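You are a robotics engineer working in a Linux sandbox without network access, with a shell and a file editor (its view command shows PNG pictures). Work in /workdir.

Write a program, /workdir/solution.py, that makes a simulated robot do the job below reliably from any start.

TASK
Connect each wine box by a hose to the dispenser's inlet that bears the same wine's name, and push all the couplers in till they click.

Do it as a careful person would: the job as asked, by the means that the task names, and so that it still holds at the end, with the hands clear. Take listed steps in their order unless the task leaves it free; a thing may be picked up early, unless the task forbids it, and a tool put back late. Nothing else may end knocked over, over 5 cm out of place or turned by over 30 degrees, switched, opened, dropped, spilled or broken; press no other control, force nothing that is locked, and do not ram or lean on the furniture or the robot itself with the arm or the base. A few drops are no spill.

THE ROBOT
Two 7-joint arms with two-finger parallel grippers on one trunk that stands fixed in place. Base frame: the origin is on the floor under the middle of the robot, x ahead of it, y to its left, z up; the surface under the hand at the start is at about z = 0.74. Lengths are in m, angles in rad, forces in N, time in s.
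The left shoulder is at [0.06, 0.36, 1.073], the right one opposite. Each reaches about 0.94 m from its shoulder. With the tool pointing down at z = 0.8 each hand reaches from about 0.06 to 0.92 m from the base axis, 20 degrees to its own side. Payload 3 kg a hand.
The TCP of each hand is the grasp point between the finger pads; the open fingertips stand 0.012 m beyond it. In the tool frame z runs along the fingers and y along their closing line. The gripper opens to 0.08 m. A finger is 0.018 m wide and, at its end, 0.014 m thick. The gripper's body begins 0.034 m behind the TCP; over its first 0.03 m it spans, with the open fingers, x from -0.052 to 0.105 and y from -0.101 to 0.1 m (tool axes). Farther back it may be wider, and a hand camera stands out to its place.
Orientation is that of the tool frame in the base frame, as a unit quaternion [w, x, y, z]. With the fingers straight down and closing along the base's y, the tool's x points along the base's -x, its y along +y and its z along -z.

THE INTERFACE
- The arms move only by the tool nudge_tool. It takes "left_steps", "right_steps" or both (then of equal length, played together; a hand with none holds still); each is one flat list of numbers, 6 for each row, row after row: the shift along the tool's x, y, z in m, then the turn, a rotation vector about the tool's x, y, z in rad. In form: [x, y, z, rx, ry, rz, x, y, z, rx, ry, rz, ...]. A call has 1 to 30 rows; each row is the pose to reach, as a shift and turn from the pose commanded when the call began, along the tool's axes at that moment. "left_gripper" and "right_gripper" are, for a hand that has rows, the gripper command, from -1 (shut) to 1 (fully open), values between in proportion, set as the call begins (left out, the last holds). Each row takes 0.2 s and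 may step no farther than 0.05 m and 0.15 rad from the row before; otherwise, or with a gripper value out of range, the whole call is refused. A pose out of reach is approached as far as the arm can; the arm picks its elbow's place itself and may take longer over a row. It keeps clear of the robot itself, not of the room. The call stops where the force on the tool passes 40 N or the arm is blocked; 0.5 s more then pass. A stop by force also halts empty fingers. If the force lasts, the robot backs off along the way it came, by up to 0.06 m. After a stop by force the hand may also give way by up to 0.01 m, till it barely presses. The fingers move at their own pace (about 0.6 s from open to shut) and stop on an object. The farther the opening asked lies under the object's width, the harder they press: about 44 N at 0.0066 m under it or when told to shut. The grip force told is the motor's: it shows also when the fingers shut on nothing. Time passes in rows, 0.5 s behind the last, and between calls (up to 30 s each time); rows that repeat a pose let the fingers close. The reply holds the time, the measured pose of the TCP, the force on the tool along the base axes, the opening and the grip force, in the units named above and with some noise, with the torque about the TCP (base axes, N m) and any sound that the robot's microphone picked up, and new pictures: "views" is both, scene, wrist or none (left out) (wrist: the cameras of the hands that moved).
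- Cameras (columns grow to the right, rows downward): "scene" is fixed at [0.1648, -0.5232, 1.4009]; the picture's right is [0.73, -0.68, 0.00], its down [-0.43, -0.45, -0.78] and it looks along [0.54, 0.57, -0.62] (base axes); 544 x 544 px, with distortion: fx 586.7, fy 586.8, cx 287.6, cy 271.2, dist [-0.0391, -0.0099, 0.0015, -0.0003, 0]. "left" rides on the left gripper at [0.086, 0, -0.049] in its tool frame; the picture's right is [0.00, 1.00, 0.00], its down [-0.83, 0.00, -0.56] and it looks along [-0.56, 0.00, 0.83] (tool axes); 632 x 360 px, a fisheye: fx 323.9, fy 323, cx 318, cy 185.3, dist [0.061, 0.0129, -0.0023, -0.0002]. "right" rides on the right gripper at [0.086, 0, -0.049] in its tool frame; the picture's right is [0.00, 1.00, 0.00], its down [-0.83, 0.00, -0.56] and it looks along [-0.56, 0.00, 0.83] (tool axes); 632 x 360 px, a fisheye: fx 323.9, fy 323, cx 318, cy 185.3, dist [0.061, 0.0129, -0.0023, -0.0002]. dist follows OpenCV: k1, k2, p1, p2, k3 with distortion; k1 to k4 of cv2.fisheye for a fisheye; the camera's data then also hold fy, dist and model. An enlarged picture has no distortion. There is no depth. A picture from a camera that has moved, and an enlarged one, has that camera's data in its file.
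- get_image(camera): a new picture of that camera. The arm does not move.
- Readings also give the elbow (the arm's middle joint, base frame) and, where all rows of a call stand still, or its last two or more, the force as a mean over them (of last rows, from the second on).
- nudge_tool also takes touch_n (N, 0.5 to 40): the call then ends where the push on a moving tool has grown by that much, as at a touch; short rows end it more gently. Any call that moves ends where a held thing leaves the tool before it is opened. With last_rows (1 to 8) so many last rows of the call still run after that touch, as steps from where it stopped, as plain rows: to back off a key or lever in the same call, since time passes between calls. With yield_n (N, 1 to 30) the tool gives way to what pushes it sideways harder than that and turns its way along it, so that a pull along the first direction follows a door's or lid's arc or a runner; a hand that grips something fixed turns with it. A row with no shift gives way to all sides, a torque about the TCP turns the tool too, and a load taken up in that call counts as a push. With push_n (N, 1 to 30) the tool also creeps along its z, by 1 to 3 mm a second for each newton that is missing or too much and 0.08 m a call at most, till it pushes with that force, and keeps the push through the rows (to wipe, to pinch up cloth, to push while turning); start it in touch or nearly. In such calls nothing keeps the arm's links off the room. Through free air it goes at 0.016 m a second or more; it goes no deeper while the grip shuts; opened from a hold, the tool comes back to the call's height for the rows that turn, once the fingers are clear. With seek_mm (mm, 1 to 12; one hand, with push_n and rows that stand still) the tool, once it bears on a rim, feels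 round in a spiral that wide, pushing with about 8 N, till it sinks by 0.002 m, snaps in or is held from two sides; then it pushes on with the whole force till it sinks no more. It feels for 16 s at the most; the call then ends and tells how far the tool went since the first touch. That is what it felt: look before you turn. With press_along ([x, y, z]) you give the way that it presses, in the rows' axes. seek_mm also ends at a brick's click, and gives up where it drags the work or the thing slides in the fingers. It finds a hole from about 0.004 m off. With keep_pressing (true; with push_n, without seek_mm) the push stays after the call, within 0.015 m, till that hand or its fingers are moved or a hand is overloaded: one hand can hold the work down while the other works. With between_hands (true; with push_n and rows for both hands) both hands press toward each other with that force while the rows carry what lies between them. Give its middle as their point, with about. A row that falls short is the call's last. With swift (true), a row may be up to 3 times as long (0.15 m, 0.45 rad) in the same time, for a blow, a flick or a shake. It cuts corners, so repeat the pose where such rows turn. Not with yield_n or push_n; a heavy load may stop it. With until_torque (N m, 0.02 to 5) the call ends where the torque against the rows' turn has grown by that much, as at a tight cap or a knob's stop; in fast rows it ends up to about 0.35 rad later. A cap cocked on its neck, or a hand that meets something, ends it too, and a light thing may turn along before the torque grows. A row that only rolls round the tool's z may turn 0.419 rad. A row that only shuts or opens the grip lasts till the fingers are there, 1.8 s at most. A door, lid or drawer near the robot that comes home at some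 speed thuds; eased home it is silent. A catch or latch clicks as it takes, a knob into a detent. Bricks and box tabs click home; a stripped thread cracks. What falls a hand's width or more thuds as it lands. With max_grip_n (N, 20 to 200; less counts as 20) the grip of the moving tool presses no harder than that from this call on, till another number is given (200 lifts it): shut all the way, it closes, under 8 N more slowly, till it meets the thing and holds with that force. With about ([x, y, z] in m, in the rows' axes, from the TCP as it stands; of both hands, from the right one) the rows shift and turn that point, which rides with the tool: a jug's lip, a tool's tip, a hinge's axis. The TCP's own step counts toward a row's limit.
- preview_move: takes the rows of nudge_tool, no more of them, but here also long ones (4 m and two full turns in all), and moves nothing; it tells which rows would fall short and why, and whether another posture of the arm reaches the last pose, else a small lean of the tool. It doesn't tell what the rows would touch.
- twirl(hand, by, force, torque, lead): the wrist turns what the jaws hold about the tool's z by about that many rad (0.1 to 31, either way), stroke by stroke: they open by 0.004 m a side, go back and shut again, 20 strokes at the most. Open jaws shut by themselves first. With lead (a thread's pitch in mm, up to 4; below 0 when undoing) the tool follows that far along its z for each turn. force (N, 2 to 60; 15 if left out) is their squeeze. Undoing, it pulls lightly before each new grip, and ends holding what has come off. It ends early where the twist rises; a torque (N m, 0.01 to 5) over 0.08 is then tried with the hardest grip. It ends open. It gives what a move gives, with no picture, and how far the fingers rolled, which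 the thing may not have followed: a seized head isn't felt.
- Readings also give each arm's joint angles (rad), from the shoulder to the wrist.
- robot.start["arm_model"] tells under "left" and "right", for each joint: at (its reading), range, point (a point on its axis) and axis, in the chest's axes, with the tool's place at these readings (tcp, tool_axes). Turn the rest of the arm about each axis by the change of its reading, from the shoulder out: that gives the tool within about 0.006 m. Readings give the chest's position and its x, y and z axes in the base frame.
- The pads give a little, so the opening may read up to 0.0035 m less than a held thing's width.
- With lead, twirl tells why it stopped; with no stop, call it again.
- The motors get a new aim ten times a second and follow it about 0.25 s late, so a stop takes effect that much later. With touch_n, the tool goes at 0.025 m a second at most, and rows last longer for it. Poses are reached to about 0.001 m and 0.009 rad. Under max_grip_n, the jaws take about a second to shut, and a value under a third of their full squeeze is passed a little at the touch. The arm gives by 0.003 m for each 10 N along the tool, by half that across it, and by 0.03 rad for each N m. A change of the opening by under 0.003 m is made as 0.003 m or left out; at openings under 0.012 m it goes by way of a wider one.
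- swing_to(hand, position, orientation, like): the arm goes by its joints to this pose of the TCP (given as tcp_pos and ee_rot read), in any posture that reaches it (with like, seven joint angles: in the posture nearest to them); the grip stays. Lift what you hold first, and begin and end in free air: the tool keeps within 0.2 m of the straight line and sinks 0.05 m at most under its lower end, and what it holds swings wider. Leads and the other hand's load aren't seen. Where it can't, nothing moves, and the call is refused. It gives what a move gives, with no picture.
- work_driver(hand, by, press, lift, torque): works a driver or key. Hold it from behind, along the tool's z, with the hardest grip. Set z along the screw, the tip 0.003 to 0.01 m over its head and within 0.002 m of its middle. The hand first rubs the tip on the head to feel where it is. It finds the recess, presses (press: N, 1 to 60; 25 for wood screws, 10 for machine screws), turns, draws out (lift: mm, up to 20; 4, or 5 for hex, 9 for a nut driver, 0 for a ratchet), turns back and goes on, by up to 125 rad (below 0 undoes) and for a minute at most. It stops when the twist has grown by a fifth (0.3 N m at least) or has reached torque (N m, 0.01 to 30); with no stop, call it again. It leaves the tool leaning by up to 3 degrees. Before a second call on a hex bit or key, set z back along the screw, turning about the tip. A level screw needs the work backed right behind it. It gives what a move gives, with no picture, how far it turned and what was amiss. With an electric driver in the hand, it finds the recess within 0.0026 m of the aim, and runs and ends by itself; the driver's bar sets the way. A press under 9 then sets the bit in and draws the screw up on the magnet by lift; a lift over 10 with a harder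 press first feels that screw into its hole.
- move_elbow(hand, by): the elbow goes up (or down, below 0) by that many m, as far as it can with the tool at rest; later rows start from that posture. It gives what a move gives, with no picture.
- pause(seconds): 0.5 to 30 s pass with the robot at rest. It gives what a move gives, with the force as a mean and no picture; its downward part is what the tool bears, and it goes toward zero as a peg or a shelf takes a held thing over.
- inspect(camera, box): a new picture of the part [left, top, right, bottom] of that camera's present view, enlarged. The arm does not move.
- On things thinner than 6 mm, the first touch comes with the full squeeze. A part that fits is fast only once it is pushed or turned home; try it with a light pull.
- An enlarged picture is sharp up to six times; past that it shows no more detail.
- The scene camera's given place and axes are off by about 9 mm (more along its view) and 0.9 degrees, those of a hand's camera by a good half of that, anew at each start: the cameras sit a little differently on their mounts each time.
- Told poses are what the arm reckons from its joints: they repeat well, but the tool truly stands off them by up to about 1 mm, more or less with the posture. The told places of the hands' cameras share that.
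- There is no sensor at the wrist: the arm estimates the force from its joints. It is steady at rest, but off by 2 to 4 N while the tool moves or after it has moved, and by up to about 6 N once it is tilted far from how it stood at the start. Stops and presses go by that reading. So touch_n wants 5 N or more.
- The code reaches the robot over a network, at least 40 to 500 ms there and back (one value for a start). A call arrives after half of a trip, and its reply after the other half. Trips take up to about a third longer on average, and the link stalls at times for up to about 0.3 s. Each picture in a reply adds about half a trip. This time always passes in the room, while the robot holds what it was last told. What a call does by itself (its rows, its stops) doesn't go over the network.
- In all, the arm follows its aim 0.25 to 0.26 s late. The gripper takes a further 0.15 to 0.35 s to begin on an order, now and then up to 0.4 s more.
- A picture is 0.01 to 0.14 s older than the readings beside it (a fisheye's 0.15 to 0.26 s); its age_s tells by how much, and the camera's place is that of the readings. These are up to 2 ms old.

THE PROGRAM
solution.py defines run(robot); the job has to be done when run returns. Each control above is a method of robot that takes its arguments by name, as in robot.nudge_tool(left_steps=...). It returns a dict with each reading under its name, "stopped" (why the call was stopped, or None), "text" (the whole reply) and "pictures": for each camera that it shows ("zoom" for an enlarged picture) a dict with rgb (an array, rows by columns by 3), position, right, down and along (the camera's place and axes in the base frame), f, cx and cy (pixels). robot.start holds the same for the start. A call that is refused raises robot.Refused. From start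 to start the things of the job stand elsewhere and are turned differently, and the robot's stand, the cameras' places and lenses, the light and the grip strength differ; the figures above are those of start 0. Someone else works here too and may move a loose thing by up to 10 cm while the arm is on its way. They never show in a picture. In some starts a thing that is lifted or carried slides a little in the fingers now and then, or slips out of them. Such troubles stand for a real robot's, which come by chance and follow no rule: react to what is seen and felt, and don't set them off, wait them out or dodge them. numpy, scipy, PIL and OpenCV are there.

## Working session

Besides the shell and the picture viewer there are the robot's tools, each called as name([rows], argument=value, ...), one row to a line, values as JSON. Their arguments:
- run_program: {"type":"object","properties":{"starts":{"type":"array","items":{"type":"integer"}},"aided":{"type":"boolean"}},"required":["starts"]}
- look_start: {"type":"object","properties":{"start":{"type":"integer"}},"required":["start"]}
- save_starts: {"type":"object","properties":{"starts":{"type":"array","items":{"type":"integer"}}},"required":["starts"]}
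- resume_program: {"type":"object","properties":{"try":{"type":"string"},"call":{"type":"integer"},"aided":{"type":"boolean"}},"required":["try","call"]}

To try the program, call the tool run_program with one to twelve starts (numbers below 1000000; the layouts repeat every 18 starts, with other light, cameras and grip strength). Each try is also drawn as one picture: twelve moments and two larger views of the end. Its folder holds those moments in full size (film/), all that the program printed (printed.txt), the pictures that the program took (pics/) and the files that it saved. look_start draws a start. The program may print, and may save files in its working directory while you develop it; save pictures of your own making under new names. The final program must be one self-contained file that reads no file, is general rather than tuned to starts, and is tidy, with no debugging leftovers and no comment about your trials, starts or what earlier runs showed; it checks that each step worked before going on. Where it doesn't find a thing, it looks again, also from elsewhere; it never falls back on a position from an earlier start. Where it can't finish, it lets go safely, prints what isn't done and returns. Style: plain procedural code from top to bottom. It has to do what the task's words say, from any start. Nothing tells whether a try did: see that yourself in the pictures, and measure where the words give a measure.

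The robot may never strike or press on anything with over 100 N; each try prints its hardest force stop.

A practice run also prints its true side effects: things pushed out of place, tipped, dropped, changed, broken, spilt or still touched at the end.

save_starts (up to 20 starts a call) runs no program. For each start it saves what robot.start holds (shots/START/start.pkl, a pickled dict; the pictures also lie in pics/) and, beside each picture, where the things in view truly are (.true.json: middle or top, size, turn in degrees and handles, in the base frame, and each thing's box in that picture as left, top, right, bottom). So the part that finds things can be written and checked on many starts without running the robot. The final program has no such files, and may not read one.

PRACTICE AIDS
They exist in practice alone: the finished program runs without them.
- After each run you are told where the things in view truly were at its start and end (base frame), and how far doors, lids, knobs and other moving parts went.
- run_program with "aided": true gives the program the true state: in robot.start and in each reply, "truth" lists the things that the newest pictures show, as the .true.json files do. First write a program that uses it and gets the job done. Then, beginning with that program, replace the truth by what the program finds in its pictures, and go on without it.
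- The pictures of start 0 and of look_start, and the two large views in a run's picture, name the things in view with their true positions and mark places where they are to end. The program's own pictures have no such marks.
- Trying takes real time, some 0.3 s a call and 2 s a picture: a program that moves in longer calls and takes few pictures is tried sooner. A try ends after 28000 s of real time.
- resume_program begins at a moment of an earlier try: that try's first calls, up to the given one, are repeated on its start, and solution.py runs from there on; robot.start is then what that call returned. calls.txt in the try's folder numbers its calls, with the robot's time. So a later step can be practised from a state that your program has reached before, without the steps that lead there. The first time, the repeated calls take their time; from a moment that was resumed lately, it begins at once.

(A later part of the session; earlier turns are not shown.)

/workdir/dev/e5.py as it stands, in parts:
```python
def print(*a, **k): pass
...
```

```bash
cd /workdir; mkdir -p src; cat > src/a_head.py <<'EOF'
"""Connect each wine box to the dispenser's inlet of the same wine.

The hand cameras are calibrated on the sockets, and boxes and inlets are paired by the colour
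of their names.  For each hose, one hand takes a coupler and draws it along until the other end
shows itself by moving; the other hand takes that end, and both couplers are pushed home.
"""
import itertools

import cv2
import numpy as np
from scipy import ndimage
from scipy.optimize import least_squares, linear_sum_assignment, minimize
from scipy.spatial.transform import Rotation

SIDE = {"left": 1, "right": -1}
OTHER = {"left": "right", "right": "left"}
UP = np.array([0.0, 0.0, 1.0])

# Sizes of the things, in m.
TABLE = 0.74
SOCKET_Z = TABLE + 0.047
RING_RADIUS = 0.010
BOX_DEPTH, BOX_WIDTH, BOX_HEIGHT = 0.17, 0.10, 0.135
EOF
cat > src/b_camera.py <<'EOF'


# ---------------------------------------------------------------- cameras

def unit(v):
    return v / np.linalg.norm(v, axis=-1, keepdims=True)


def heading(yaw):
    """The level unit vector at this many degrees from the base's x."""
    yaw = np.radians(yaw)
    return np.stack([np.cos(yaw), np.sin(yaw), 0 * yaw], -1)


def bearing(v):
    return np.degrees(np.arctan2(v[..., 1], v[..., 0]))


def make_view(picture, hand, mount):
    """A picture with its camera's place, corrected by how the camera truly sits on its mount."""
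    view = dict(picture, hand=hand)
    view["told"] = np.array(picture["position"], float), np.array([picture[k] for k in ("right", "down", "along")])
    view["rgb"] = np.asarray(picture["rgb"], np.float32)
    return remount(view, mount)


def remount(view, mount):
    place, axes = view["told"]
    view["place"] = place + mount[:3] @ axes
    view["axes"] = Rotation.from_rotvec(mount[3:]).as_matrix().T @ axes
    return view


def project(view, points):
    """Pixels of base-frame points; points behind the camera land outside the picture."""
    x, y, z = np.moveaxis((points - view["place"]) @ view["axes"].T, -1, 0)
    if view.get("model") == "fisheye":
        radius = np.hypot(x, y) + 1e-9
        angle = np.minimum(np.arctan2(radius, z), 1.5)
        scale = angle * np.polyval([*view["dist"][::-1], 1], angle ** 2) / radius
    else:
        scale = 1 / np.maximum(z, 1e-6)
    return np.stack([view["cx"] + view["f"] * x * scale, view["cy"] + view.get("fy", view["f"]) * y * scale], -1)


def sample(view, points, image=None):
    """The picture's values at base-frame points, and which of the points lie in the picture."""
    image = view["rgb"] if image is None else image
    pixels = project(view, points).astype(np.float32)
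    inside = (pixels >= 0).all(-1) & (pixels <= [image.shape[1] - 1, image.shape[0] - 1]).all(-1)
    flat = np.clip(pixels.reshape(-1, 2), -1, 2000)
    grid = np.resize(flat, (len(flat) // 1024 + 1, 1024, 2))
    values = cv2.remap(image, grid, None, cv2.INTER_LINEAR, borderMode=cv2.BORDER_REPLICATE)
    return values.reshape(-1, *image.shape[2:])[:len(flat)].reshape(pixels.shape[:-1] + image.shape[2:]), inside


def meet(sights):
    """The point nearest to all these (origin, direction) lines."""
    across = [np.eye(3) - np.outer(way, way) for _, way in sights]
    return np.linalg.solve(sum(across), sum(a @ origin for a, (origin, _) in zip(across, sights)))
EOF
cat > src/c_sockets.py <<'EOF'


# ---------------------------------------------------------------- sockets, boxes and names

def on_face(centre, yaw, left, up):
    """Points on the upright face through centre that is met going along yaw."""
    return centre + np.multiply.outer(left, heading(yaw + 90)) + np.multiply.outer(up, UP)


def ring_score(view, grey, centres, yaw):
    """How much these points look like the middle of a pale ring with a dark hole on dark ground."""
    turn = np.linspace(0, 2 * np.pi, 10, endpoint=False)
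    circle = on_face(np.zeros(3), yaw, np.cos(turn), np.sin(turn))
    hole, _ = sample(view, centres, grey)
    ring, _ = sample(view, centres[..., None, :] + 0.68 * RING_RADIUS * circle, grey)
    ground, inside = sample(view, centres[..., None, :] + 1.35 * RING_RADIUS * circle, grey)
    pale = ring.mean(-1) - ring.std(-1)
    dark = ground.mean(-1) + ground.std(-1)
    return inside.all(-1) * np.minimum(pale - dark, 2 * (pale - hole)) / (ring.mean(-1) + 15)


def fit_ring(view, centre, yaw):
    """The middle of the ring near centre, in the plane of its face, and its radius there; else None."""
    grey = view["rgb"].mean(-1)
    turn = np.linspace(0, 2 * np.pi, 48, endpoint=False)
    radii = np.linspace(0.6, 1.4, 41) * RING_RADIUS
    for _ in range(3):
        values, inside = sample(view, on_face(centre, yaw, np.outer(np.cos(turn), radii), np.outer(np.sin(turn), radii)), grey)
        if not inside.all():
            return None
        fall = np.maximum(-ndimage.gaussian_filter1d(values, 2, order=1, mode="nearest"), 1e-6) ** 4
        edge = fall @ radii / fall.sum(1)
        terms = np.column_stack([np.ones_like(turn), np.cos(turn), np.sin(turn), np.cos(2 * turn), np.sin(2 * turn)])
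        weight = np.ones_like(turn)
        for _ in range(5):
            shape = np.linalg.lstsq(terms * weight[:, None], edge * weight, rcond=None)[0]
            miss = np.abs(terms @ shape - edge)
            weight = 1 / np.hypot(1, miss / 0.0003)
        centre = on_face(centre, yaw, shape[1], shape[2])
    if np.percentile(miss, 80) > 0.0006 or abs(shape[0] / RING_RADIUS - 1) > 0.25:
        return None
    return centre, shape[0]


def find_rings(view):
    """Open sockets in one picture, placed as if they were at the sockets' height."""
    x, y = np.meshgrid(np.arange(0.62, 0.92, 0.002), np.arange(-0.62, 0.62, 0.002), indexing="ij")
    grid = np.stack([x, y, np.full_like(x, SOCKET_Z)], -1)
    grey = view["rgb"].mean(-1)
    level, inside = sample(view, grid, grey)
    likely = inside & (sample(view, grid + 0.68 * RING_RADIUS * heading(90), grey)[0] > level + 5)
    likely &= sample(view, grid - 0.68 * RING_RADIUS * heading(90), grey)[0] > level + 5
    if not likely.any():
        return []
    yaws = (-28, 0, 28)
    scores = np.zeros((len(yaws),) + x.shape)
    for k, yaw in enumerate(yaws):
        scores[k][likely] = ring_score(view, grey, grid[likely], yaw)
    best = scores.max(0)
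    rings = []
    for i, j in np.argwhere((best > 0.2) & (best == ndimage.maximum_filter(best, 15))):
        fitted = fit_ring(view, grid[i, j], yaws[scores[:, i, j].argmax()])
        if fitted:
            way = unit(fitted[0] - view["place"])
            rings.append(view["place"] + way * (SOCKET_Z - view["place"][2]) / way[2])
    return rings
EOF
cat > dev/data.py <<'EOF'
import pickle, glob, numpy as np
np.set_printoptions(precision=4, suppress=True, linewidth=170)
for f in sorted(glob.glob('/workdir/src/[a-y]_*.py')): exec(open(f).read())
def survey(i):
    f = sorted(glob.glob(f'/workdir/runs/00[89]_start{i}/survey.pkl') + glob.glob(f'/workdir/runs/010_start{i}/survey.pkl'))[0]
    out = pickle.load(open(f, 'rb'))
    views = [make_view(r['pictures'][h], h, np.zeros(6)) for r in out[:6] for h in SIDE]
    zooms = [make_view(r['pictures']['zoom'], r['hand'], np.zeros(6)) for r in out[6:]]
    truth = {}
    for r in out:
        for t in r.get('truth', []): truth[(t['name'], tuple(t['centre']))] = t
    return views, zooms, list(truth.values())
EOF
cat > dev/t.py <<'EOF'
exec(open('dev/data.py').read())
import time
for i in (0,12):
    views, zooms, truth = survey(i)
    t0=time.time()
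    for v in views:
        print(v['hand'], ' '.join('(%.3f %.3f)'%tuple(r[:2]) for r in sorted(find_rings(v),key=lambda r:r[1])))
    print(time.time()-t0)
EOF
python3 dev/t.py
```

```text
left (0.785 -0.320) (0.762 -0.185) (0.799 -0.059) (0.799 0.012) (0.799 0.083) (0.830 0.127) (0.799 0.154) (0.798 0.281) (0.789 0.415)
right (0.780 -0.308) (0.758 -0.173) (0.796 -0.046) (0.796 0.026) (0.797 0.098) (0.797 0.171) (0.798 0.300)
left (0.766 -0.191) (0.803 -0.062) (0.803 0.010) (0.802 0.083) (0.802 0.155) (0.801 0.283) (0.792 0.419)
right (0.781 -0.311) (0.759 -0.175) (0.798 -0.046) (0.799 0.027) (0.800 0.101) (0.800 0.174)
left (0.813 -0.071) (0.812 0.005) (0.811 0.080) (0.809 0.154) (0.807 0.286) (0.796 0.424)
right (0.791 -0.309) (0.768 -0.167) (0.808 -0.032) (0.809 0.045) (0.809 0.122)
left (0.793 0.152) (0.795 0.278) (0.788 0.413)
right (0.778 -0.309) (0.755 -0.172)
left (0.786 -0.059) (0.787 0.011) (0.788 0.081) (0.789 0.151) (0.791 0.277) (0.785 0.412)
right (0.780 -0.319) (0.758 -0.182) (0.796 -0.054) (0.797 0.018) (0.797 0.090) (0.797 0.162)
left (0.787 -0.056) (0.787 0.015) (0.787 0.085) (0.778 0.413)
right (0.781 -0.322) (0.759 -0.184) (0.798 0.018) (0.799 0.091)
0.7701780796051025
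left (0.784 -0.296) (0.795 -0.061) (0.795 0.011) (0.795 0.081) (0.828 0.122) (0.795 0.152) (0.780 0.283) (0.794 0.410)
right (0.777 -0.288) (0.788 -0.177) (0.793 -0.048) (0.794 0.024) (0.795 0.097) (0.796 0.171) (0.783 0.305)
left (0.795 -0.191) (0.797 -0.062) (0.797 0.009) (0.797 0.081) (0.797 0.153) (0.782 0.285) (0.796 0.414)
right (0.782 -0.291) (0.794 -0.180) (0.799 -0.048) (0.801 0.027) (0.803 0.102) (0.804 0.177)
left (0.812 -0.081) (0.811 -0.003) (0.809 0.073) (0.808 0.148) (0.790 0.285) (0.802 0.416)
right (0.790 -0.288) (0.804 -0.172) (0.811 -0.032) (0.814 0.048) (0.817 0.129)
left (0.793 0.151) (0.780 0.282) (0.795 0.411)
right (0.784 -0.288) (0.793 -0.175)
left (0.793 -0.055) (0.794 0.015) (0.794 0.086) (0.794 0.158) (0.781 0.289) (0.796 0.417)
right (0.788 -0.294) (0.799 -0.180) (0.804 -0.047) (0.805 0.027) (0.806 0.102) (0.807 0.177)
left (0.797 -0.060) (0.796 0.012) (0.796 0.084) (0.816 0.132) (0.795 0.156) (0.780 0.287) (0.793 0.414)
right (0.786 -0.294) (0.797 -0.182) (0.801 -0.050) (0.802 0.024) (0.803 0.099) (0.804 0.173)
0.7447295188903809
```

```bash
cd /workdir && ls -la . src dev && cat src/a_head.py src/b_camera.py src/c_sockets.py && cat dev/data.py
```

```text
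.:
total 44
drwxr-xr-x  9 agent agent 4096 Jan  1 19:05 .
drwxr-xr-x 22 root  root  4096 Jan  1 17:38 ..
drwxr-xr-x  2 agent agent 4096 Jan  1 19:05 dev
drwxr-xr-x  2 agent agent 4096 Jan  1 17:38 pics
drwxr-xr-x 28 agent agent 4096 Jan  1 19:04 runs
drwxr-xr-x 20 agent agent 4096 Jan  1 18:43 shots
-rw-r--r--  1 agent agent 5960 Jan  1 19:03 solution.py
drwxr-xr-x  2 agent agent 4096 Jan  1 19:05 src
drwxr-xr-x  3 agent agent 4096 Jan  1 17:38 start0
drwxr-xr-x  2 agent agent 4096 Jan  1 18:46 v

dev:
total 56
drwxr-xr-x 2 agent agent 4096 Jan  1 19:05 .
drwxr-xr-x 9 agent agent 4096 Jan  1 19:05 ..
-rw-r--r-- 1 agent agent 5479 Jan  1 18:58 base.py
-rw-r--r-- 1 agent agent  688 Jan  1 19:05 data.py
-rw-r--r-- 1 agent agent 1587 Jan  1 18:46 e1.py
-rw-r--r-- 1 agent agent 1823 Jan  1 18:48 e2.py
-rw-r--r-- 1 agent agent 2310 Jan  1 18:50 e3.py
-rw-r--r-- 1 agent agent 1031 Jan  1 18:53 e4.py
-rw-r--r-- 1 agent agent  481 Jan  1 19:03 e5.py
-rw-r--r-- 1 agent agent  948 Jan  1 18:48 kin.py
-rw-r--r-- 1 agent agent  574 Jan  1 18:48 mont.py
-rw-r--r-- 1 agent agent  275 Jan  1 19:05 t.py
-rw-r--r-- 1 agent agent  440 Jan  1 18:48 t2.py

src:
total 20
drwxr-xr-x 2 agent agent 4096 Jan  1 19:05 .
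drwxr-xr-x 9 agent agent 4096 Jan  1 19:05 ..
-rw-r--r-- 1 agent agent  794 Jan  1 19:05 a_head.py
-rw-r--r-- 1 agent agent 2459 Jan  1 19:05 b_camera.py
-rw-r--r-- 1 agent agent 3288 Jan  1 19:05 c_sockets.py
"""Connect each wine box to the dispenser's inlet of the same wine.

The hand cameras are calibrated on the sockets, and boxes and inlets are paired by the colour
of their names.  For each hose, one hand takes a coupler and draws it along until the other end
shows itself by moving; the other hand takes that end, and both couplers are pushed home.
"""
import itertools

import cv2
import numpy as np
from scipy import ndimage
from scipy.optimize import least_squares, linear_sum_assignment, minimize
from scipy.spatial.transform import Rotation

SIDE = {"left": 1, "right": -1}
OTHER = {"left": "right", "right": "left"}
UP = np.array([0.0, 0.0, 1.0])

# Sizes of the things, in m.
TABLE = 0.74
SOCKET_Z = TABLE + 0.047
RING_RADIUS = 0.010
BOX_DEPTH, BOX_WIDTH, BOX_HEIGHT = 0.17, 0.10, 0.135


# ---------------------------------------------------------------- cameras

def unit(v):
    return v / np.linalg.norm(v, axis=-1, keepdims=True)


def heading(yaw):
    """The level unit vector at this many degrees from the base's x."""
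    yaw = np.radians(yaw)
    return np.stack([np.cos(yaw), np.sin(yaw), 0 * yaw], -1)


def bearing(v):
    return np.degrees(np.arctan2(v[..., 1], v[..., 0]))


def make_view(picture, hand, mount):
    """A picture with its camera's place, corrected by how the camera truly sits on its mount."""
    view = dict(picture, hand=hand)
    view["told"] = np.array(picture["position"], float), np.array([picture[k] for k in ("right", "down", "along")])
    view["rgb"] = np.asarray(picture["rgb"], np.float32)
    return remount(view, mount)


def remount(view, mount):
    place, axes = view["told"]
    view["place"] = place + mount[:3] @ axes
    view["axes"] = Rotation.from_rotvec(mount[3:]).as_matrix().T @ axes
    return view


def project(view, points):
    """Pixels of base-frame points; points behind the camera land outside the picture."""
    x, y, z = np.moveaxis((points - view["place"]) @ view["axes"].T, -1, 0)
    if view.get("model") == "fisheye":
        radius = np.hypot(x, y) + 1e-9
        angle = np.minimum(np.arctan2(radius, z), 1.5)
        scale = angle * np.polyval([*view["dist"][::-1], 1], angle ** 2) / radius
    else:
        scale = 1 / np.maximum(z, 1e-6)
    return np.stack([view["cx"] + view["f"] * x * scale, view["cy"] + view.get("fy", view["f"]) * y * scale], -1)


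def sample(view, points, image=None):
    """The picture's values at base-frame points, and which of the points lie in the picture."""
    image = view["rgb"] if image is None else image
    pixels = project(view, points).astype(np.float32)
    inside = (pixels >= 0).all(-1) & (pixels <= [image.shape[1] - 1, image.shape[0] - 1]).all(-1)
    flat = np.clip(pixels.reshape(-1, 2), -1, 2000)
    grid = np.resize(flat, (len(flat) // 1024 + 1, 1024, 2))
    values = cv2.remap(image, grid, None, cv2.INTER_LINEAR, borderMode=cv2.BORDER_REPLICATE)
    return values.reshape(-1, *image.shape[2:])[:len(flat)].reshape(pixels.shape[:-1] + image.shape[2:]), inside


def meet(sights):
    """The point nearest to all these (origin, direction) lines."""
    across = [np.eye(3) - np.outer(way, way) for _, way in sights]
    return np.linalg.solve(sum(across), sum(a @ origin for a, (origin, _) in zip(across, sights)))


# ---------------------------------------------------------------- sockets, boxes and names

def on_face(centre, yaw, left, up):
    """Points on the upright face through centre that is met going along yaw."""
    return centre + np.multiply.outer(left, heading(yaw + 90)) + np.multiply.outer(up, UP)


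def ring_score(view, grey, centres, yaw):
    """How much these points look like the middle of a pale ring with a dark hole on dark ground."""
    turn = np.linspace(0, 2 * np.pi, 10, endpoint=False)
    circle = on_face(np.zeros(3), yaw, np.cos(turn), np.sin(turn))
    hole, _ = sample(view, centres, grey)
    ring, _ = sample(view, centres[..., None, :] + 0.68 * RING_RADIUS * circle, grey)
    ground, inside = sample(view, centres[..., None, :] + 1.35 * RING_RADIUS * circle, grey)
    pale = ring.mean(-1) - ring.std(-1)
    dark = ground.mean(-1) + ground.std(-1)
    return inside.all(-1) * np.minimum(pale - dark, 2 * (pale - hole)) / (ring.mean(-1) + 15)


def fit_ring(view, centre, yaw):
    """The middle of the ring near centre, in the plane of its face, and its radius there; else None."""
    grey = view["rgb"].mean(-1)
    turn = np.linspace(0, 2 * np.pi, 48, endpoint=False)
    radii = np.linspace(0.6, 1.4, 41) * RING_RADIUS
    for _ in range(3):
        values, inside = sample(view, on_face(centre, yaw, np.outer(np.cos(turn), radii), np.outer(np.sin(turn), radii)), grey)
        if not inside.all():
            return None
        fall = np.maximum(-ndimage.gaussian_filter1d(values, 2, order=1, mode="nearest"), 1e-6) ** 4
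        edge = fall @ radii / fall.sum(1)
        terms = np.column_stack([np.ones_like(turn), np.cos(turn), np.sin(turn), np.cos(2 * turn), np.sin(2 * turn)])
        weight = np.ones_like(turn)
        for _ in range(5):
            shape = np.linalg.lstsq(terms * weight[:, None], edge * weight, rcond=None)[0]
            miss = np.abs(terms @ shape - edge)
            weight = 1 / np.hypot(1, miss / 0.0003)
        centre = on_face(centre, yaw, shape[1], shape[2])
    if np.percentile(miss, 80) > 0.0006 or abs(shape[0] / RING_RADIUS - 1) > 0.25:
        return None
    return centre, shape[0]


def find_rings(view):
    """Open sockets in one picture, placed as if they were at the sockets' height."""
    x, y = np.meshgrid(np.arange(0.62, 0.92, 0.002), np.arange(-0.62, 0.62, 0.002), indexing="ij")
    grid = np.stack([x, y, np.full_like(x, SOCKET_Z)], -1)
    grey = view["rgb"].mean(-1)
    level, inside = sample(view, grid, grey)
    likely = inside & (sample(view, grid + 0.68 * RING_RADIUS * heading(90), grey)[0] > level + 5)
    likely &= sample(view, grid - 0.68 * RING_RADIUS * heading(90), grey)[0] > level + 5
    if not likely.any():
        return []
    yaws = (-28, 0, 28)
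    scores = np.zeros((len(yaws),) + x.shape)
    for k, yaw in enumerate(yaws):
        scores[k][likely] = ring_score(view, grey, grid[likely], yaw)
    best = scores.max(0)
    rings = []
    for i, j in np.argwhere((best > 0.2) & (best == ndimage.maximum_filter(best, 15))):
        fitted = fit_ring(view, grid[i, j], yaws[scores[:, i, j].argmax()])
        if fitted:
            way = unit(fitted[0] - view["place"])
            rings.append(view["place"] + way * (SOCKET_Z - view["place"][2]) / way[2])
    return rings
import pickle, glob, numpy as np
np.set_printoptions(precision=4, suppress=True, linewidth=170)
for f in sorted(glob.glob('/workdir/src/[a-y]_*.py')): exec(open(f).read())
def survey(i):
    f = sorted(glob.glob(f'/workdir/runs/00[89]_start{i}/survey.pkl') + glob.glob(f'/workdir/runs/010_start{i}/survey.pkl'))[0]
    out = pickle.load(open(f, 'rb'))
    views = [make_view(r['pictures'][h], h, np.zeros(6)) for r in out[:6] for h in SIDE]
    zooms = [make_view(r['pictures']['zoom'], r['hand'], np.zeros(6)) for r in out[6:]]
    truth = {}
    for r in out:
        for t in r.get('truth', []): truth[(t['name'], tuple(t['centre']))] = t
    return views, zooms, list(truth.values())
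```

```bash
cd /workdir && cat dev/base.py dev/e5.py dev/kin.py dev/mont.py
```

```text
import numpy as np, cv2, pickle
from scipy.spatial.transform import Rotation as Rot
np.set_printoptions(precision=4, suppress=True, linewidth=160)
S = {}
def unit(v):
    v = np.asarray(v, float); return v / np.linalg.norm(v)
def note(r):
    S.setdefault('last', {}).update(r)
    return r
def pose(hand):
    r = S['last']; q = r[hand + '_ee_rot']
    return np.array(r[hand + '_tcp_pos'], float), Rot.from_quat([q[1], q[2], q[3], q[0]]).as_matrix()
def tool_rot(yaw, tilt, flip=False):
    """pin along azimuth yaw; tool leaning so that it points forward by tilt"""
    f = np.array([np.cos(yaw), np.sin(yaw), 0]); up = np.array([0, 0, 1.])
    z = -up * np.cos(tilt) + f * np.sin(tilt)
    x = -(f * np.cos(tilt) + up * np.sin(tilt))
    if flip: x = -x
    return np.column_stack([x, np.cross(z, x), z])
def rows_to(hand, p, R, step=0.04, turn=0.14):
    p0, R0 = pose(hand)
    d = R0.T @ (np.asarray(p) - p0); w = Rot.from_matrix(R0.T @ R).as_rotvec()
    n = max(1, int(np.ceil(max(np.linalg.norm(d) / step, np.linalg.norm(w) / turn))))
    return [np.r_[d, w] * (i + 1) / n for i in range(n)]
def move(robot, hand, p, R, step=0.04, turn=0.14, grip=None, **kw):
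    for _ in range(6):
        rows = rows_to(hand, p, R, step, turn)
        a = {hand + '_steps': [float(v) for r in rows[:30] for v in r]}
        if grip is not None: a[hand + '_gripper'] = grip
        r = note(robot.nudge_tool(**a, **kw))
        if len(rows) <= 30 or r['stopped']: break
    q, Q = pose(hand)
    print(hand, 'to', np.array(p), 'err', q - p, np.degrees(Rot.from_matrix(Q.T @ R).magnitude()).round(1), 'stop', r['stopped'], 'F', r[hand + '_ft_force'], 'gap', r[hand+'_finger_gap'], 'q', r[hand + '_joint angles'])
    return r
def keep(name, r):
    pickle.dump(r, open(name + '.pkl', 'wb'))
def axes(c): return np.array([c['right'], c['down'], c['along']], float)
def project(c, P):
    Q = (np.asarray(P, float) - c['position']) @ axes(c).T
    if c.get('model') == 'fisheye':
        r = np.hypot(Q[..., 0], Q[..., 1]) + 1e-12; t = np.arctan2(r, Q[..., 2]); k = c['dist']
        s = t * (1 + k[0] * t**2 + k[1] * t**4 + k[2] * t**6 + k[3] * t**8) / r
        x, y = Q[..., 0] * s, Q[..., 1] * s
    else:
        x, y = Q[..., 0] / Q[..., 2], Q[..., 1] / Q[..., 2]
        if 'dist' in c:
            k1, k2, p1, p2, k3 = c['dist']; r2 = x * x + y * y; g = 1 + k1 * r2 + k2 * r2**2 + k3 * r2**3
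            x, y = x * g + 2 * p1 * x * y + p2 * (r2 + 2 * x * x), y * g + p1 * (r2 + 2 * y * y) + 2 * p2 * x * y
    return np.stack([c['cx'] + c['f'] * x, c['cy'] + c.get('fy', c['f']) * y], -1)
def ray(c, uv):
    uv = np.asarray(uv, float)
    x, y = (uv[..., 0] - c['cx']) / c['f'], (uv[..., 1] - c['cy']) / c.get('fy', c['f'])
    if c.get('model') == 'fisheye':
        d = np.hypot(x, y) + 1e-12; t = d.copy(); k = c['dist']
        for _ in range(12): t = d / (1 + k[0] * t**2 + k[1] * t**4 + k[2] * t**6 + k[3] * t**8)
        v = np.stack([x * np.sin(t) / d, y * np.sin(t) / d, np.cos(t)], -1)
    else:
        v = np.stack([x, y, np.ones_like(x)], -1); v /= np.linalg.norm(v, axis=-1, keepdims=True)
    return v @ axes(c)
def zoom_at(robot, hand, P, half):
    p, R = pose(hand)
    c0 = robot.start['pictures'][hand]
    q = robot.start[hand + '_ee_rot']; R0 = Rot.from_quat([q[1], q[2], q[3], q[0]]).as_matrix(); p0 = np.array(robot.start[hand + '_tcp_pos'])
    c = dict(c0); c['position'] = p + R @ R0.T @ (c0['position'] - p0)
    for k in ('right', 'down', 'along'): c[k] = R @ R0.T @ c0[k]
    u, v = project(c, P)
    u = np.clip(u, half, 631 - half); v = np.clip(v, half, 359 - half)
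    return robot.inspect(camera=hand, box=[int(u - half), int(v - half), int(u + half), int(v + half)])
SIDE = {'left': 1, 'right': -1}
def hand_rot(yaw, lean, roll=0.0):
    """camera side of the hand toward azimuth yaw, fingers leaning that way by lean (degrees)"""
    return (Rot.from_euler('ZXY', [yaw, roll, -lean], degrees=True) * Rot.from_euler('x', np.pi)).as_matrix()
def angles(hand, R):
    y, r, l = (Rot.from_matrix(R) * Rot.from_euler('x', np.pi)).as_euler('ZXY', degrees=True)
    y = (y * SIDE[hand] + 70) % 360 - 70
    return np.array([y * SIDE[hand], -l, r])
def go(robot, goals, step=0.04, turn=7.0, **kw):
    start = {h: np.r_[pose(h)[0], angles(h, pose(h)[1])] for h in goals}
    goals = {h: np.r_[g, 0][:6] for h, g in goals.items()}
    n = max(max(np.linalg.norm((goals[h] - start[h])[:3]) / step, np.abs((goals[h] - start[h])[3:]).sum() / turn) for h in goals)
    n = max(1, int(np.ceil(n)))
    for first in range(0, n, 20):
        a = {}
        for h in goals:
            p0, R0 = pose(h); rows = []
            for i in range(first + 1, min(n, first + 20) + 1):
                w = start[h] + (goals[h] - start[h]) * i / n
                rows += list(R0.T @ (w[:3] - p0)) + list(Rot.from_matrix(R0.T @ hand_rot(*w[3:])).as_rotvec())
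            a[h + '_steps'] = [float(v) for v in rows]
        k = dict(kw)
        if first + 20 < n: k.pop('views', None)
        r = note(robot.nudge_tool(**a, **k))
        if r['stopped']: break
    for h in goals:
        q, Q = pose(h)
        print(h, goals[h], 'err', (1000 * (q - goals[h][:3])).round(1), np.degrees(Rot.from_matrix(Q.T @ hand_rot(*goals[h][3:])).magnitude()).round(1), 'F', r[h + '_ft_force'], 'gap', r[h+'_finger_gap'], 'q', r[h + '_joint angles'], r['stopped'] or '')
    return r
def both(x, y, z, yaw, lean):
    return {h: [x, s * y, z, s * yaw, lean] for h, s in SIDE.items()}
def print(*a, **k): pass
def run(robot):
    note(robot.start)
    out = [robot.start]
    for g in [(0.58, 0.16, 0.96, 180, -10), (0.60, 0.28, 0.90, 180, -25), (0.60, 0.30, 0.96, 120, 10), (0.56, 0.24, 0.96, 0, 55), (0.58, 0.21, 1.0, 0, 45)]:
        out.append(go(robot, both(*g), views='wrist'))
    for h in SIDE:
        for box in ([30, 0, 330, 300], [302, 0, 602, 300]):
            r = robot.inspect(camera=h, box=box); r['hand'] = h; out.append(r)
    keep('survey', out)
import numpy as np, pickle
from scipy.spatial.transform import Rotation as Rot
from scipy.optimize import least_squares
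M = pickle.load(open('/workdir/shots/0/start.pkl','rb'))['arm_model']
def fk(h, q):
    m = M[h]; R = np.eye(3); t = np.zeros(3); pts=[]
    for i in range(7):
        p = np.array(m['point'][i]); pts.append(R@p+t+[0,0,1.073])
        Ri = Rot.from_rotvec(np.array(m['axis'][i]) * (q[i] - m['at'][i])).as_matrix()
        t = R @ (p - Ri @ p) + t; R = R @ Ri
    return R @ m['tcp'] + t + [0,0,1.073], R @ np.array(m['tool_axes']).T, pts
def ik(h, p, R, q0=None, reg=0.003):
    m = M[h]; lo, hi = np.array(m['range']).T
    q0 = np.array(m['at'] if q0 is None else q0)
    def f(q):
        a, A, _ = fk(h, q)
        return np.r_[a - p, 0.3 * Rot.from_matrix(A.T @ R).as_rotvec(), reg * (q - q0)]
    s = least_squares(f, np.clip(q0, lo + .03, hi - .03), bounds=(lo + .02, hi - .02))
    return s.x, np.linalg.norm(s.fun[:6])
import sys, glob, os
from PIL import Image
# mont.py out cols scale files...
out, cols, scale = sys.argv[1], int(sys.argv[2]), float(sys.argv[3])
ims=[Image.open(f).convert('RGB') for f in sys.argv[4:]]
ims=[i.resize((int(i.width*scale),int(i.height*scale)),Image.LANCZOS) for i in ims]
rows=[ims[i:i+cols] for i in range(0,len(ims),cols)]
W=max(sum(i.width for i in r) for r in rows); H=sum(max(i.height for i in r) for r in rows)
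M=Image.new('RGB',(W,H)); y=0
for r in rows:
    x=0
    for i in r: M.paste(i,(x,y)); x+=i.width
    y+=max(i.height for i in r)
M.save(out)
```

```bash
cd /workdir && ls runs/009_start3/pics runs/009_start3 && python dev/mont.py v/m.png 2 1.0 runs/009_start3/pics/*_left.png 2>&1 | tail -1; cat shots/3/pics/*scene.true.json | head -c 2500; ls shots/3/pics
```

```text
runs/009_start3:
calls.txt
film
film.png
pics
printed.txt
solution.py
survey.pkl

runs/009_start3/pics:
000_left.json
000_left.png
000_right.json
000_right.png
000_scene.json
000_scene.png
001_left.json
001_left.png
001_right.json
001_right.png
002_left.json
002_left.png
002_right.json
002_right.png
003_left.json
003_left.png
003_right.json
003_right.png
007_left.json
007_left.png
007_right.json
007_right.png
008_left.json
008_left.png
008_right.json
008_right.png
009_zoom.json
009_zoom.png
010_zoom.json
010_zoom.png
011_zoom.json
011_zoom.png
013_zoom.json
013_zoom.png
{"time_s": 0.0, "things": [{"name": "wine hose", "centre": [0.586, -0.004, 0.745], "corners": [[0.595, -0.275, 0.749], [0.595, -0.275, 0.749], [0.599, 0.266, 0.749], [0.599, 0.266, 0.749]], "top_z": 0.749, "box": [327, 101, 360, 371]}, {"name": "hose coupler", "centre": [0.602, 0.291, 0.749], "size": [0.018, 0.018, 0.053], "yaw": -8.0, "tilt": 90, "foot_top_z": [0.738, 0.76], "box": [340, 371, 353, 407]}, {"name": "hose coupler", "centre": [0.596, -0.299, 0.749], "size": [0.018, 0.018, 0.053], "yaw": 2.0, "tilt": 90, "foot_top_z": [0.738, 0.76], "box": [322, 81, 333, 103]}, {"name": "wine hose", "centre": [0.582, 0.071, 0.746], "corners": [[0.639, -0.193, 0.749], [0.639, -0.193, 0.749], [0.574, 0.341, 0.749], [0.574, 0.341, 0.749]], "top_z": 0.75, "box": [306, 134, 374, 421]}, {"name": "hose coupler", "centre": [0.575, 0.365, 0.749], "size":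 [0.018, 0.018, 0.053], "yaw": -3.0, "tilt": 90, "foot_top_z": [0.739, 0.759], "box": [363, 421, 377, 461]}, {"name": "hose coupler", "centre": [0.648, -0.216, 0.749], "size": [0.018, 0.018, 0.053], "yaw": 20.0, "tilt": 90, "foot_top_z": [0.737, 0.761], "box": [295, 114, 310, 135]}, {"name": "wine hose", "centre": [0.668, 0.04, 0.744], "corners": [[0.665, -0.232, 0.749], [0.665, -0.232, 0.749], [0.675, 0.312, 0.749], [0.675, 0.312, 0.749]], "top_z": 0.749, "box": [286, 118, 302, 403]}, {"name": "hose coupler", "centre": [0.675, 0.337, 0.749], "size": [0.018, 0.018, 0.053], "yaw": -1.0, "tilt": 90, "foot_top_z": [0.738, 0.76], "box": [290, 403, 303, 441]}, {"name": "hose coupler", "centre": [0.666, -0.257, 0.749], "size": [0.018, 0.018, 0.053], "yaw": 2.0, "tilt": 90, "foot_top_z": [0.738, 0.76], "box": [286, 98, 296, 121]}, {"name": "wine hose", "centre": [0.701, 0.111, 0.744], "corners": [[0.707, -0.161, 0.749], [0.707, -0.161, 0.749], [0.695, 0.383, 0.749], [0.695, 0.383, 0.749]], "top_z": 0.749, "box": [269, 148, 285, 454]}, {"name": "hose coupler", "centre": [0.694, 0.408, 0.749], "size": [0.018, 0.018, 0.053], "yaw": 1.0, "tilt": 90, "foot_top_z": [0.738, 0.76], "box": [276, 454, 291, 495]}, {"name": "hose coupler", "centre": [0.708, -0.185, 0.749], "size": [0.018, 0.018, 0.053], "yaw": 1.0, "tilt": 90, "foot_top_z": [0.738, 0.76], "box": [264, 127, 275, 150]}, {"name": "tawny wine box", "centre": [0.817, -0.323, 0.807], "size": [0.1, 0.17, 0.135], "yaw": -98.0, "tilt": 0, "foot_top_z": [0.74, 0.875], "box": [151, 10, 259, 111]}, {"name": "rose wine box", "centre": [0.87, -0.175, 0.807], "size": [0.1, 0.17, 0.135],000_left.json
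000_left.png
000_left.true.json
000_right.json
000_right.png
000_right.true.json
000_scene.json
000_scene.png
000_scene.true.json
```

View /workdir/v/m.png

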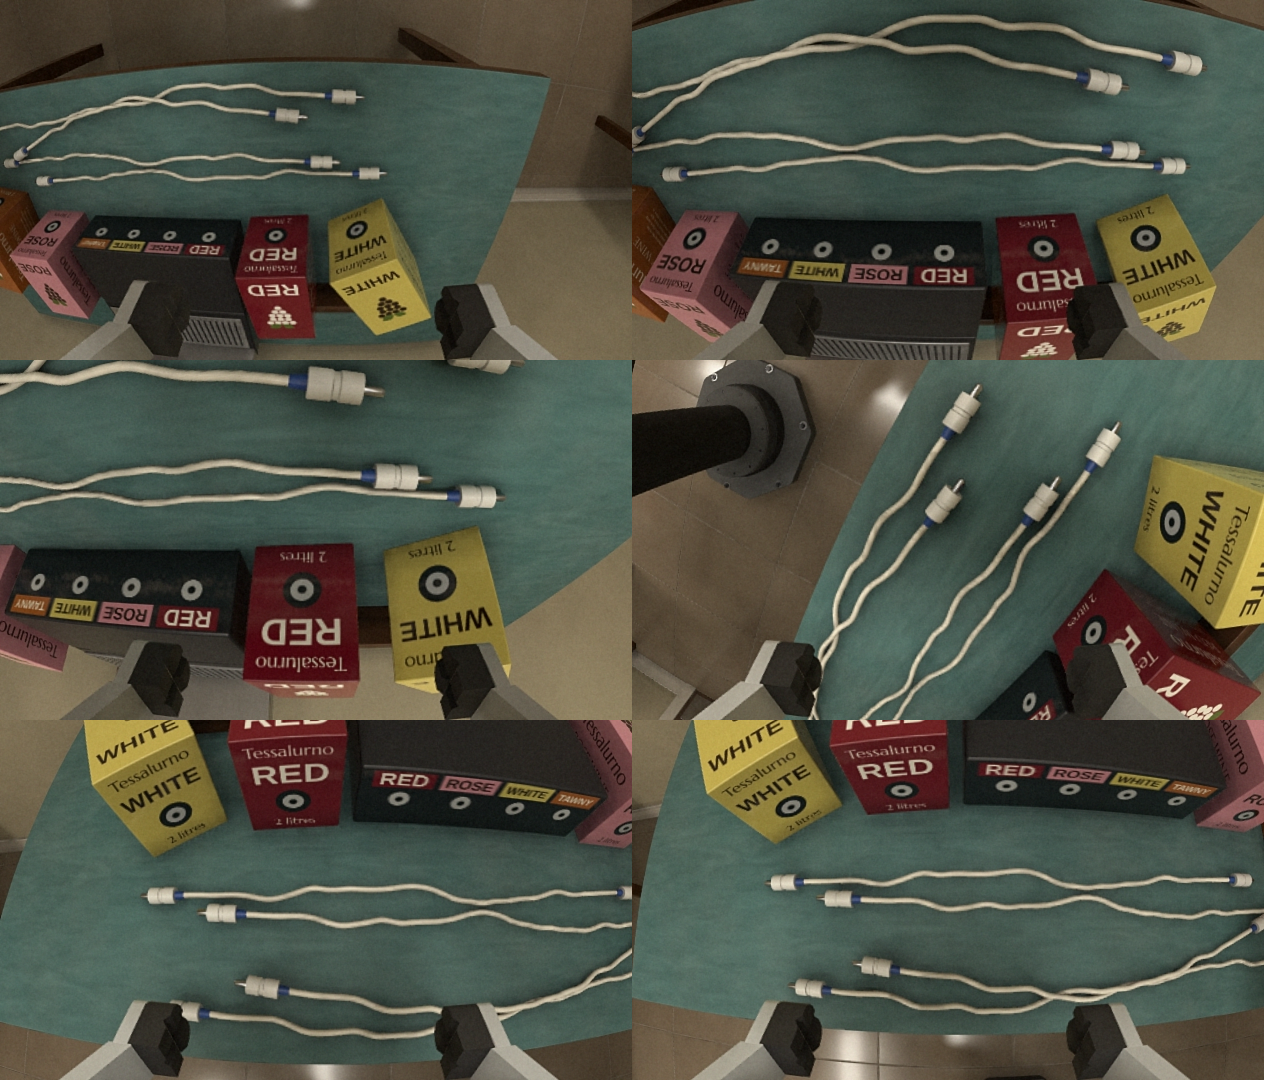

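```bash
cd /workdir && cat > dev/t.py <<'EOF'
exec(open('/workdir/dev/data.py').read())
import sys
def ba(views, free_z=True):
    sights=[]; centres=[]
    for v in views:
        for r in find_rings(v):
            sights.append([v, project(v, r), r])
    pts=np.array([s[2] for s in sights])
    from scipy.cluster.hierarchy import fcluster, linkage
    lab=fcluster(linkage(pts[:,:2]*[0.5,1],'average'),0.022,'distance')
    ids=[l for l in set(lab) if (lab==l).sum()>=3]
    ids.sort(key=lambda l:-pts[lab==l,1].mean())
    obs=[(s[0],s[1],ids.index(l)) for s,l in zip(sights,lab) if l in ids]
    P0=np.array([np.median(pts[lab==l],0) for l in ids])
    def res(x):
        m={'left':x[:6],'right':x[6:12]}; P=x[12:].reshape(-1,3)
        for v in views: remount(v,m[v['hand']])
        r=[(project(v,P[k])-px)/v['f']*324/0.3 for v,px,k in obs]
        return np.r_[np.ravel(r), x[:12]/np.tile([.005]*3+[.009]*3,2)]
    s=least_squares(res,np.r_[np.zeros(12),P0.ravel()],loss='soft_l1',x_scale=0.01)
    res(s.x)
    return s, obs
for i in range(18):
    views,zooms,truth=survey(i)
    s,obs=ba(views+zooms)
    P=s.x[12:].reshape(-1,3)
    r=np.abs(s.fun[:-12])*0.3
    print(i,len(P),len(obs),'res px med %.2f p90 %.2f'%(np.median(r),np.percentile(r,90)),'z',(1000*P[:,2]).round(1),'m',(s.x[:3]*1000).round(1),np.degrees(s.x[3:6]).round(2))
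    e=[]
    for t in truth:
        if 'box' in t['name']:
            c=np.array(t['centre']); f=c-0.085*heading(t['yaw']+90)
            k=np.argmin(np.linalg.norm(P[:,:2]-f[:2],axis=1)); e.append((1000*(P[k]-f)[:2]).round(1))
    print('    ',*e[:4])
EOF
time python dev/t.py
```

```text
0 8 72 res px med 0.30 p90 1.96 z [790.7 790.9 792.1 792.4 792.6 792.7 793.5 793.3] m [-1.3 -2.6 -5.1] [0.03 0.12 0.2 ]
     [-1.2 -1. ] [2.1 0.9] [-1.6 -0.6] [2.2 3.4]
1 8 79 res px med 0.28 p90 0.97 z [790.8 791.6 791.4 791.5 791.4 791.4 791.2 790.5] m [ 1.7 -0.5  0.4] [ 0.25 -0.24 -0.2 ]
     [0.5 0.1] [-0.3 -0.4] [ 1.  -0.9] [1.2 0.1]
2 12 80 res px med 0.34 p90 1.15 z [787.9 797.5 789.  791.8 789.1 791.2 789.4 790.7 789.6 791.2 789.5 788.9] m [-1.2 -6.5  6.1] [-0.15 -0.28 -0.96]
     [1.1 1.4] [ 0.8 -0.3] [ 3.4 -1.4] [ 3.5 -4.1]
3 8 80 res px med 0.39 p90 1.77 z [792.6 793.7 794.2 794.5 794.6 794.6 794.5 792.6] m [ 0.4  0.7 -0.1] [-0.47  0.05 -0.29]
     [-0.3 -0.4] [-1.7  0.4] [-1.2 -0.6] [-0.   0.7]
4 11 69 res px med 0.24 p90 1.19 z [790.6 791.3 793.  796.7 793.1 795.6 792.9 794.4 792.8 792.5 791.3] m [-3.  -4.3  0.5] [ 0.42 -0.03 -0.57]
     [-0.2 -1.6] [ 1.1 -0.4] [ 0.6 -0.3] [-0.5 -0.6]
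5 8 82 res px med 0.56 p90 1.58 z [787.1 789.9 790.  790.1 790.2 790.3 789.6 789.2] m [  4.1  -2.4 -13.7] [-0.32  0.52  0.25]
     [ 1.3 -0.3] [-0.5  0.1] [0.2 0.4] [0.9 0.2]
6 8 81 res px med 0.22 p90 1.10 z [791.8 791.6 791.8 791.9 792.  792.1 792.2 791. ] m [ -2.7  -1.3 -10.8] [-0.02  0.35  0.36]
     [-0.7 -0.7] [0.2 0.1] [-0.1  0. ] [-0.3  0.8]
7 8 77 res px med 0.22 p90 1.08 z [789.9 790.9 791.7 791.8 792.1 792.3 793.  792.8] m [ 0.7 -1.3  1.3] [ 0.52  0.25 -0.8 ]
     [ 1.1 -0.2] [ 0.1 -1.4] [ 0.3 -1.6] [ 0.2 -0.1]
8 8 81 res px med 0.30 p90 1.30 z [790.4 792.  792.  792.3 792.6 792.5 792.9 792.4] m [-0.5  0.5  5.8] [-0.1   0.36 -0.39]
     [ 0.3 -0.9] [-0.4 -1.1] [ 0.2 -0.5] [1.8 0.6]
9 8 77 res px med 0.21 p90 1.04 z [791.3 791.6 791.5 791.7 792.  792.1 792.1 792.4] m [-0.6  2.3 -3.1] [ 0.16  0.13 -0.47]
     [-2.3 -0.4] [-2.   0.4] [0.7 0.3] [0.9 1. ]
10 8 78 res px med 0.33 p90 1.16 z [790.8 791.6 790.9 791.  791.3 791.6 790.9 791.7] m [-4.8  0.2  0.2] [-0.32  0.18 -0.42]
     [ 0.1 -2.1] [ 0.4 -2.9] [-2.2 -1.3] [-1. -1.]
11 8 80 res px med 0.37 p90 1.62 z [789.  789.7 790.2 790.4 790.7 790.9 790.8 790.5] m [-1.5  1.  13.8] [ 0.27 -0.24 -0.95]
     [-0.2 -0.8] [-1.4  0.2] [ 1.5 -0.6] [ 1.7 -0.7]
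12 9 78 res px med 0.26 p90 1.31 z [793.  793.  793.5 781.5 793.4 793.3 793.3 793.5 793. ] m [ 1.5 -0.4 -1.6] [-0.17  0.03  0.13]
     [-0.5  0.3] [-0.5  0.6] [0.5 2. ] [0.4 2.2]
13 8 80 res px med 0.28 p90 1.14 z [788.9 789.2 789.1 788.7 788.8 788.9 789.3 787.9] m [-2.8 -3.4 -3.1] [0.03 0.47 0.  ]
     [-0.1 -0.1] [0.1 0.4] [-0.1  0. ] [0.  0.3]
14 8 83 res px med 0.46 p90 2.20 z [789.6 789.8 790.5 791.  791.1 791.1 790.7 789.4] m [-1.2 -2.  -2.1] [-0.28  0.64 -0.2 ]
     [-0.  -1.1] [0.  0.1] [0.6 0.4] [0.1 0.2]
15 8 80 res px med 0.31 p90 1.26 z [791.6 792.4 792.3 792.2 792.3 792.3 791.6 790.8] m [ 1.7 -5.5 -0.5] [-1.09 -0.08  0.4 ]
     [-0.7 -0.6] [-0.1 -0.4] [-1.1 -0.9] [-0.1  0.2]
16 8 80 res px med 0.38 p90 1.15 z [786.8 788.  788.6 788.9 789.1 789.4 789.8 789.1] m [ 2.8 -1.   7.1] [-0.    0.3  -0.47]
     [1.4 0.3] [ 1.6 -1. ] [2.4 0.7] [3.5 2.1]
17 8 75 res px med 0.30 p90 1.31 z [795.1 793.9 794.6 794.4 794.1 794.  794.  794.2] m [  3.5  -2.2 -18.5] [-0.12  0.44 -0.38]
     [-1.  -0.1] [-1.3 -0.9] [-0.9  1.9] [-2.5  0.4]
real	0m35.002s
user	0m38.513s
sys	0m0.404s
```

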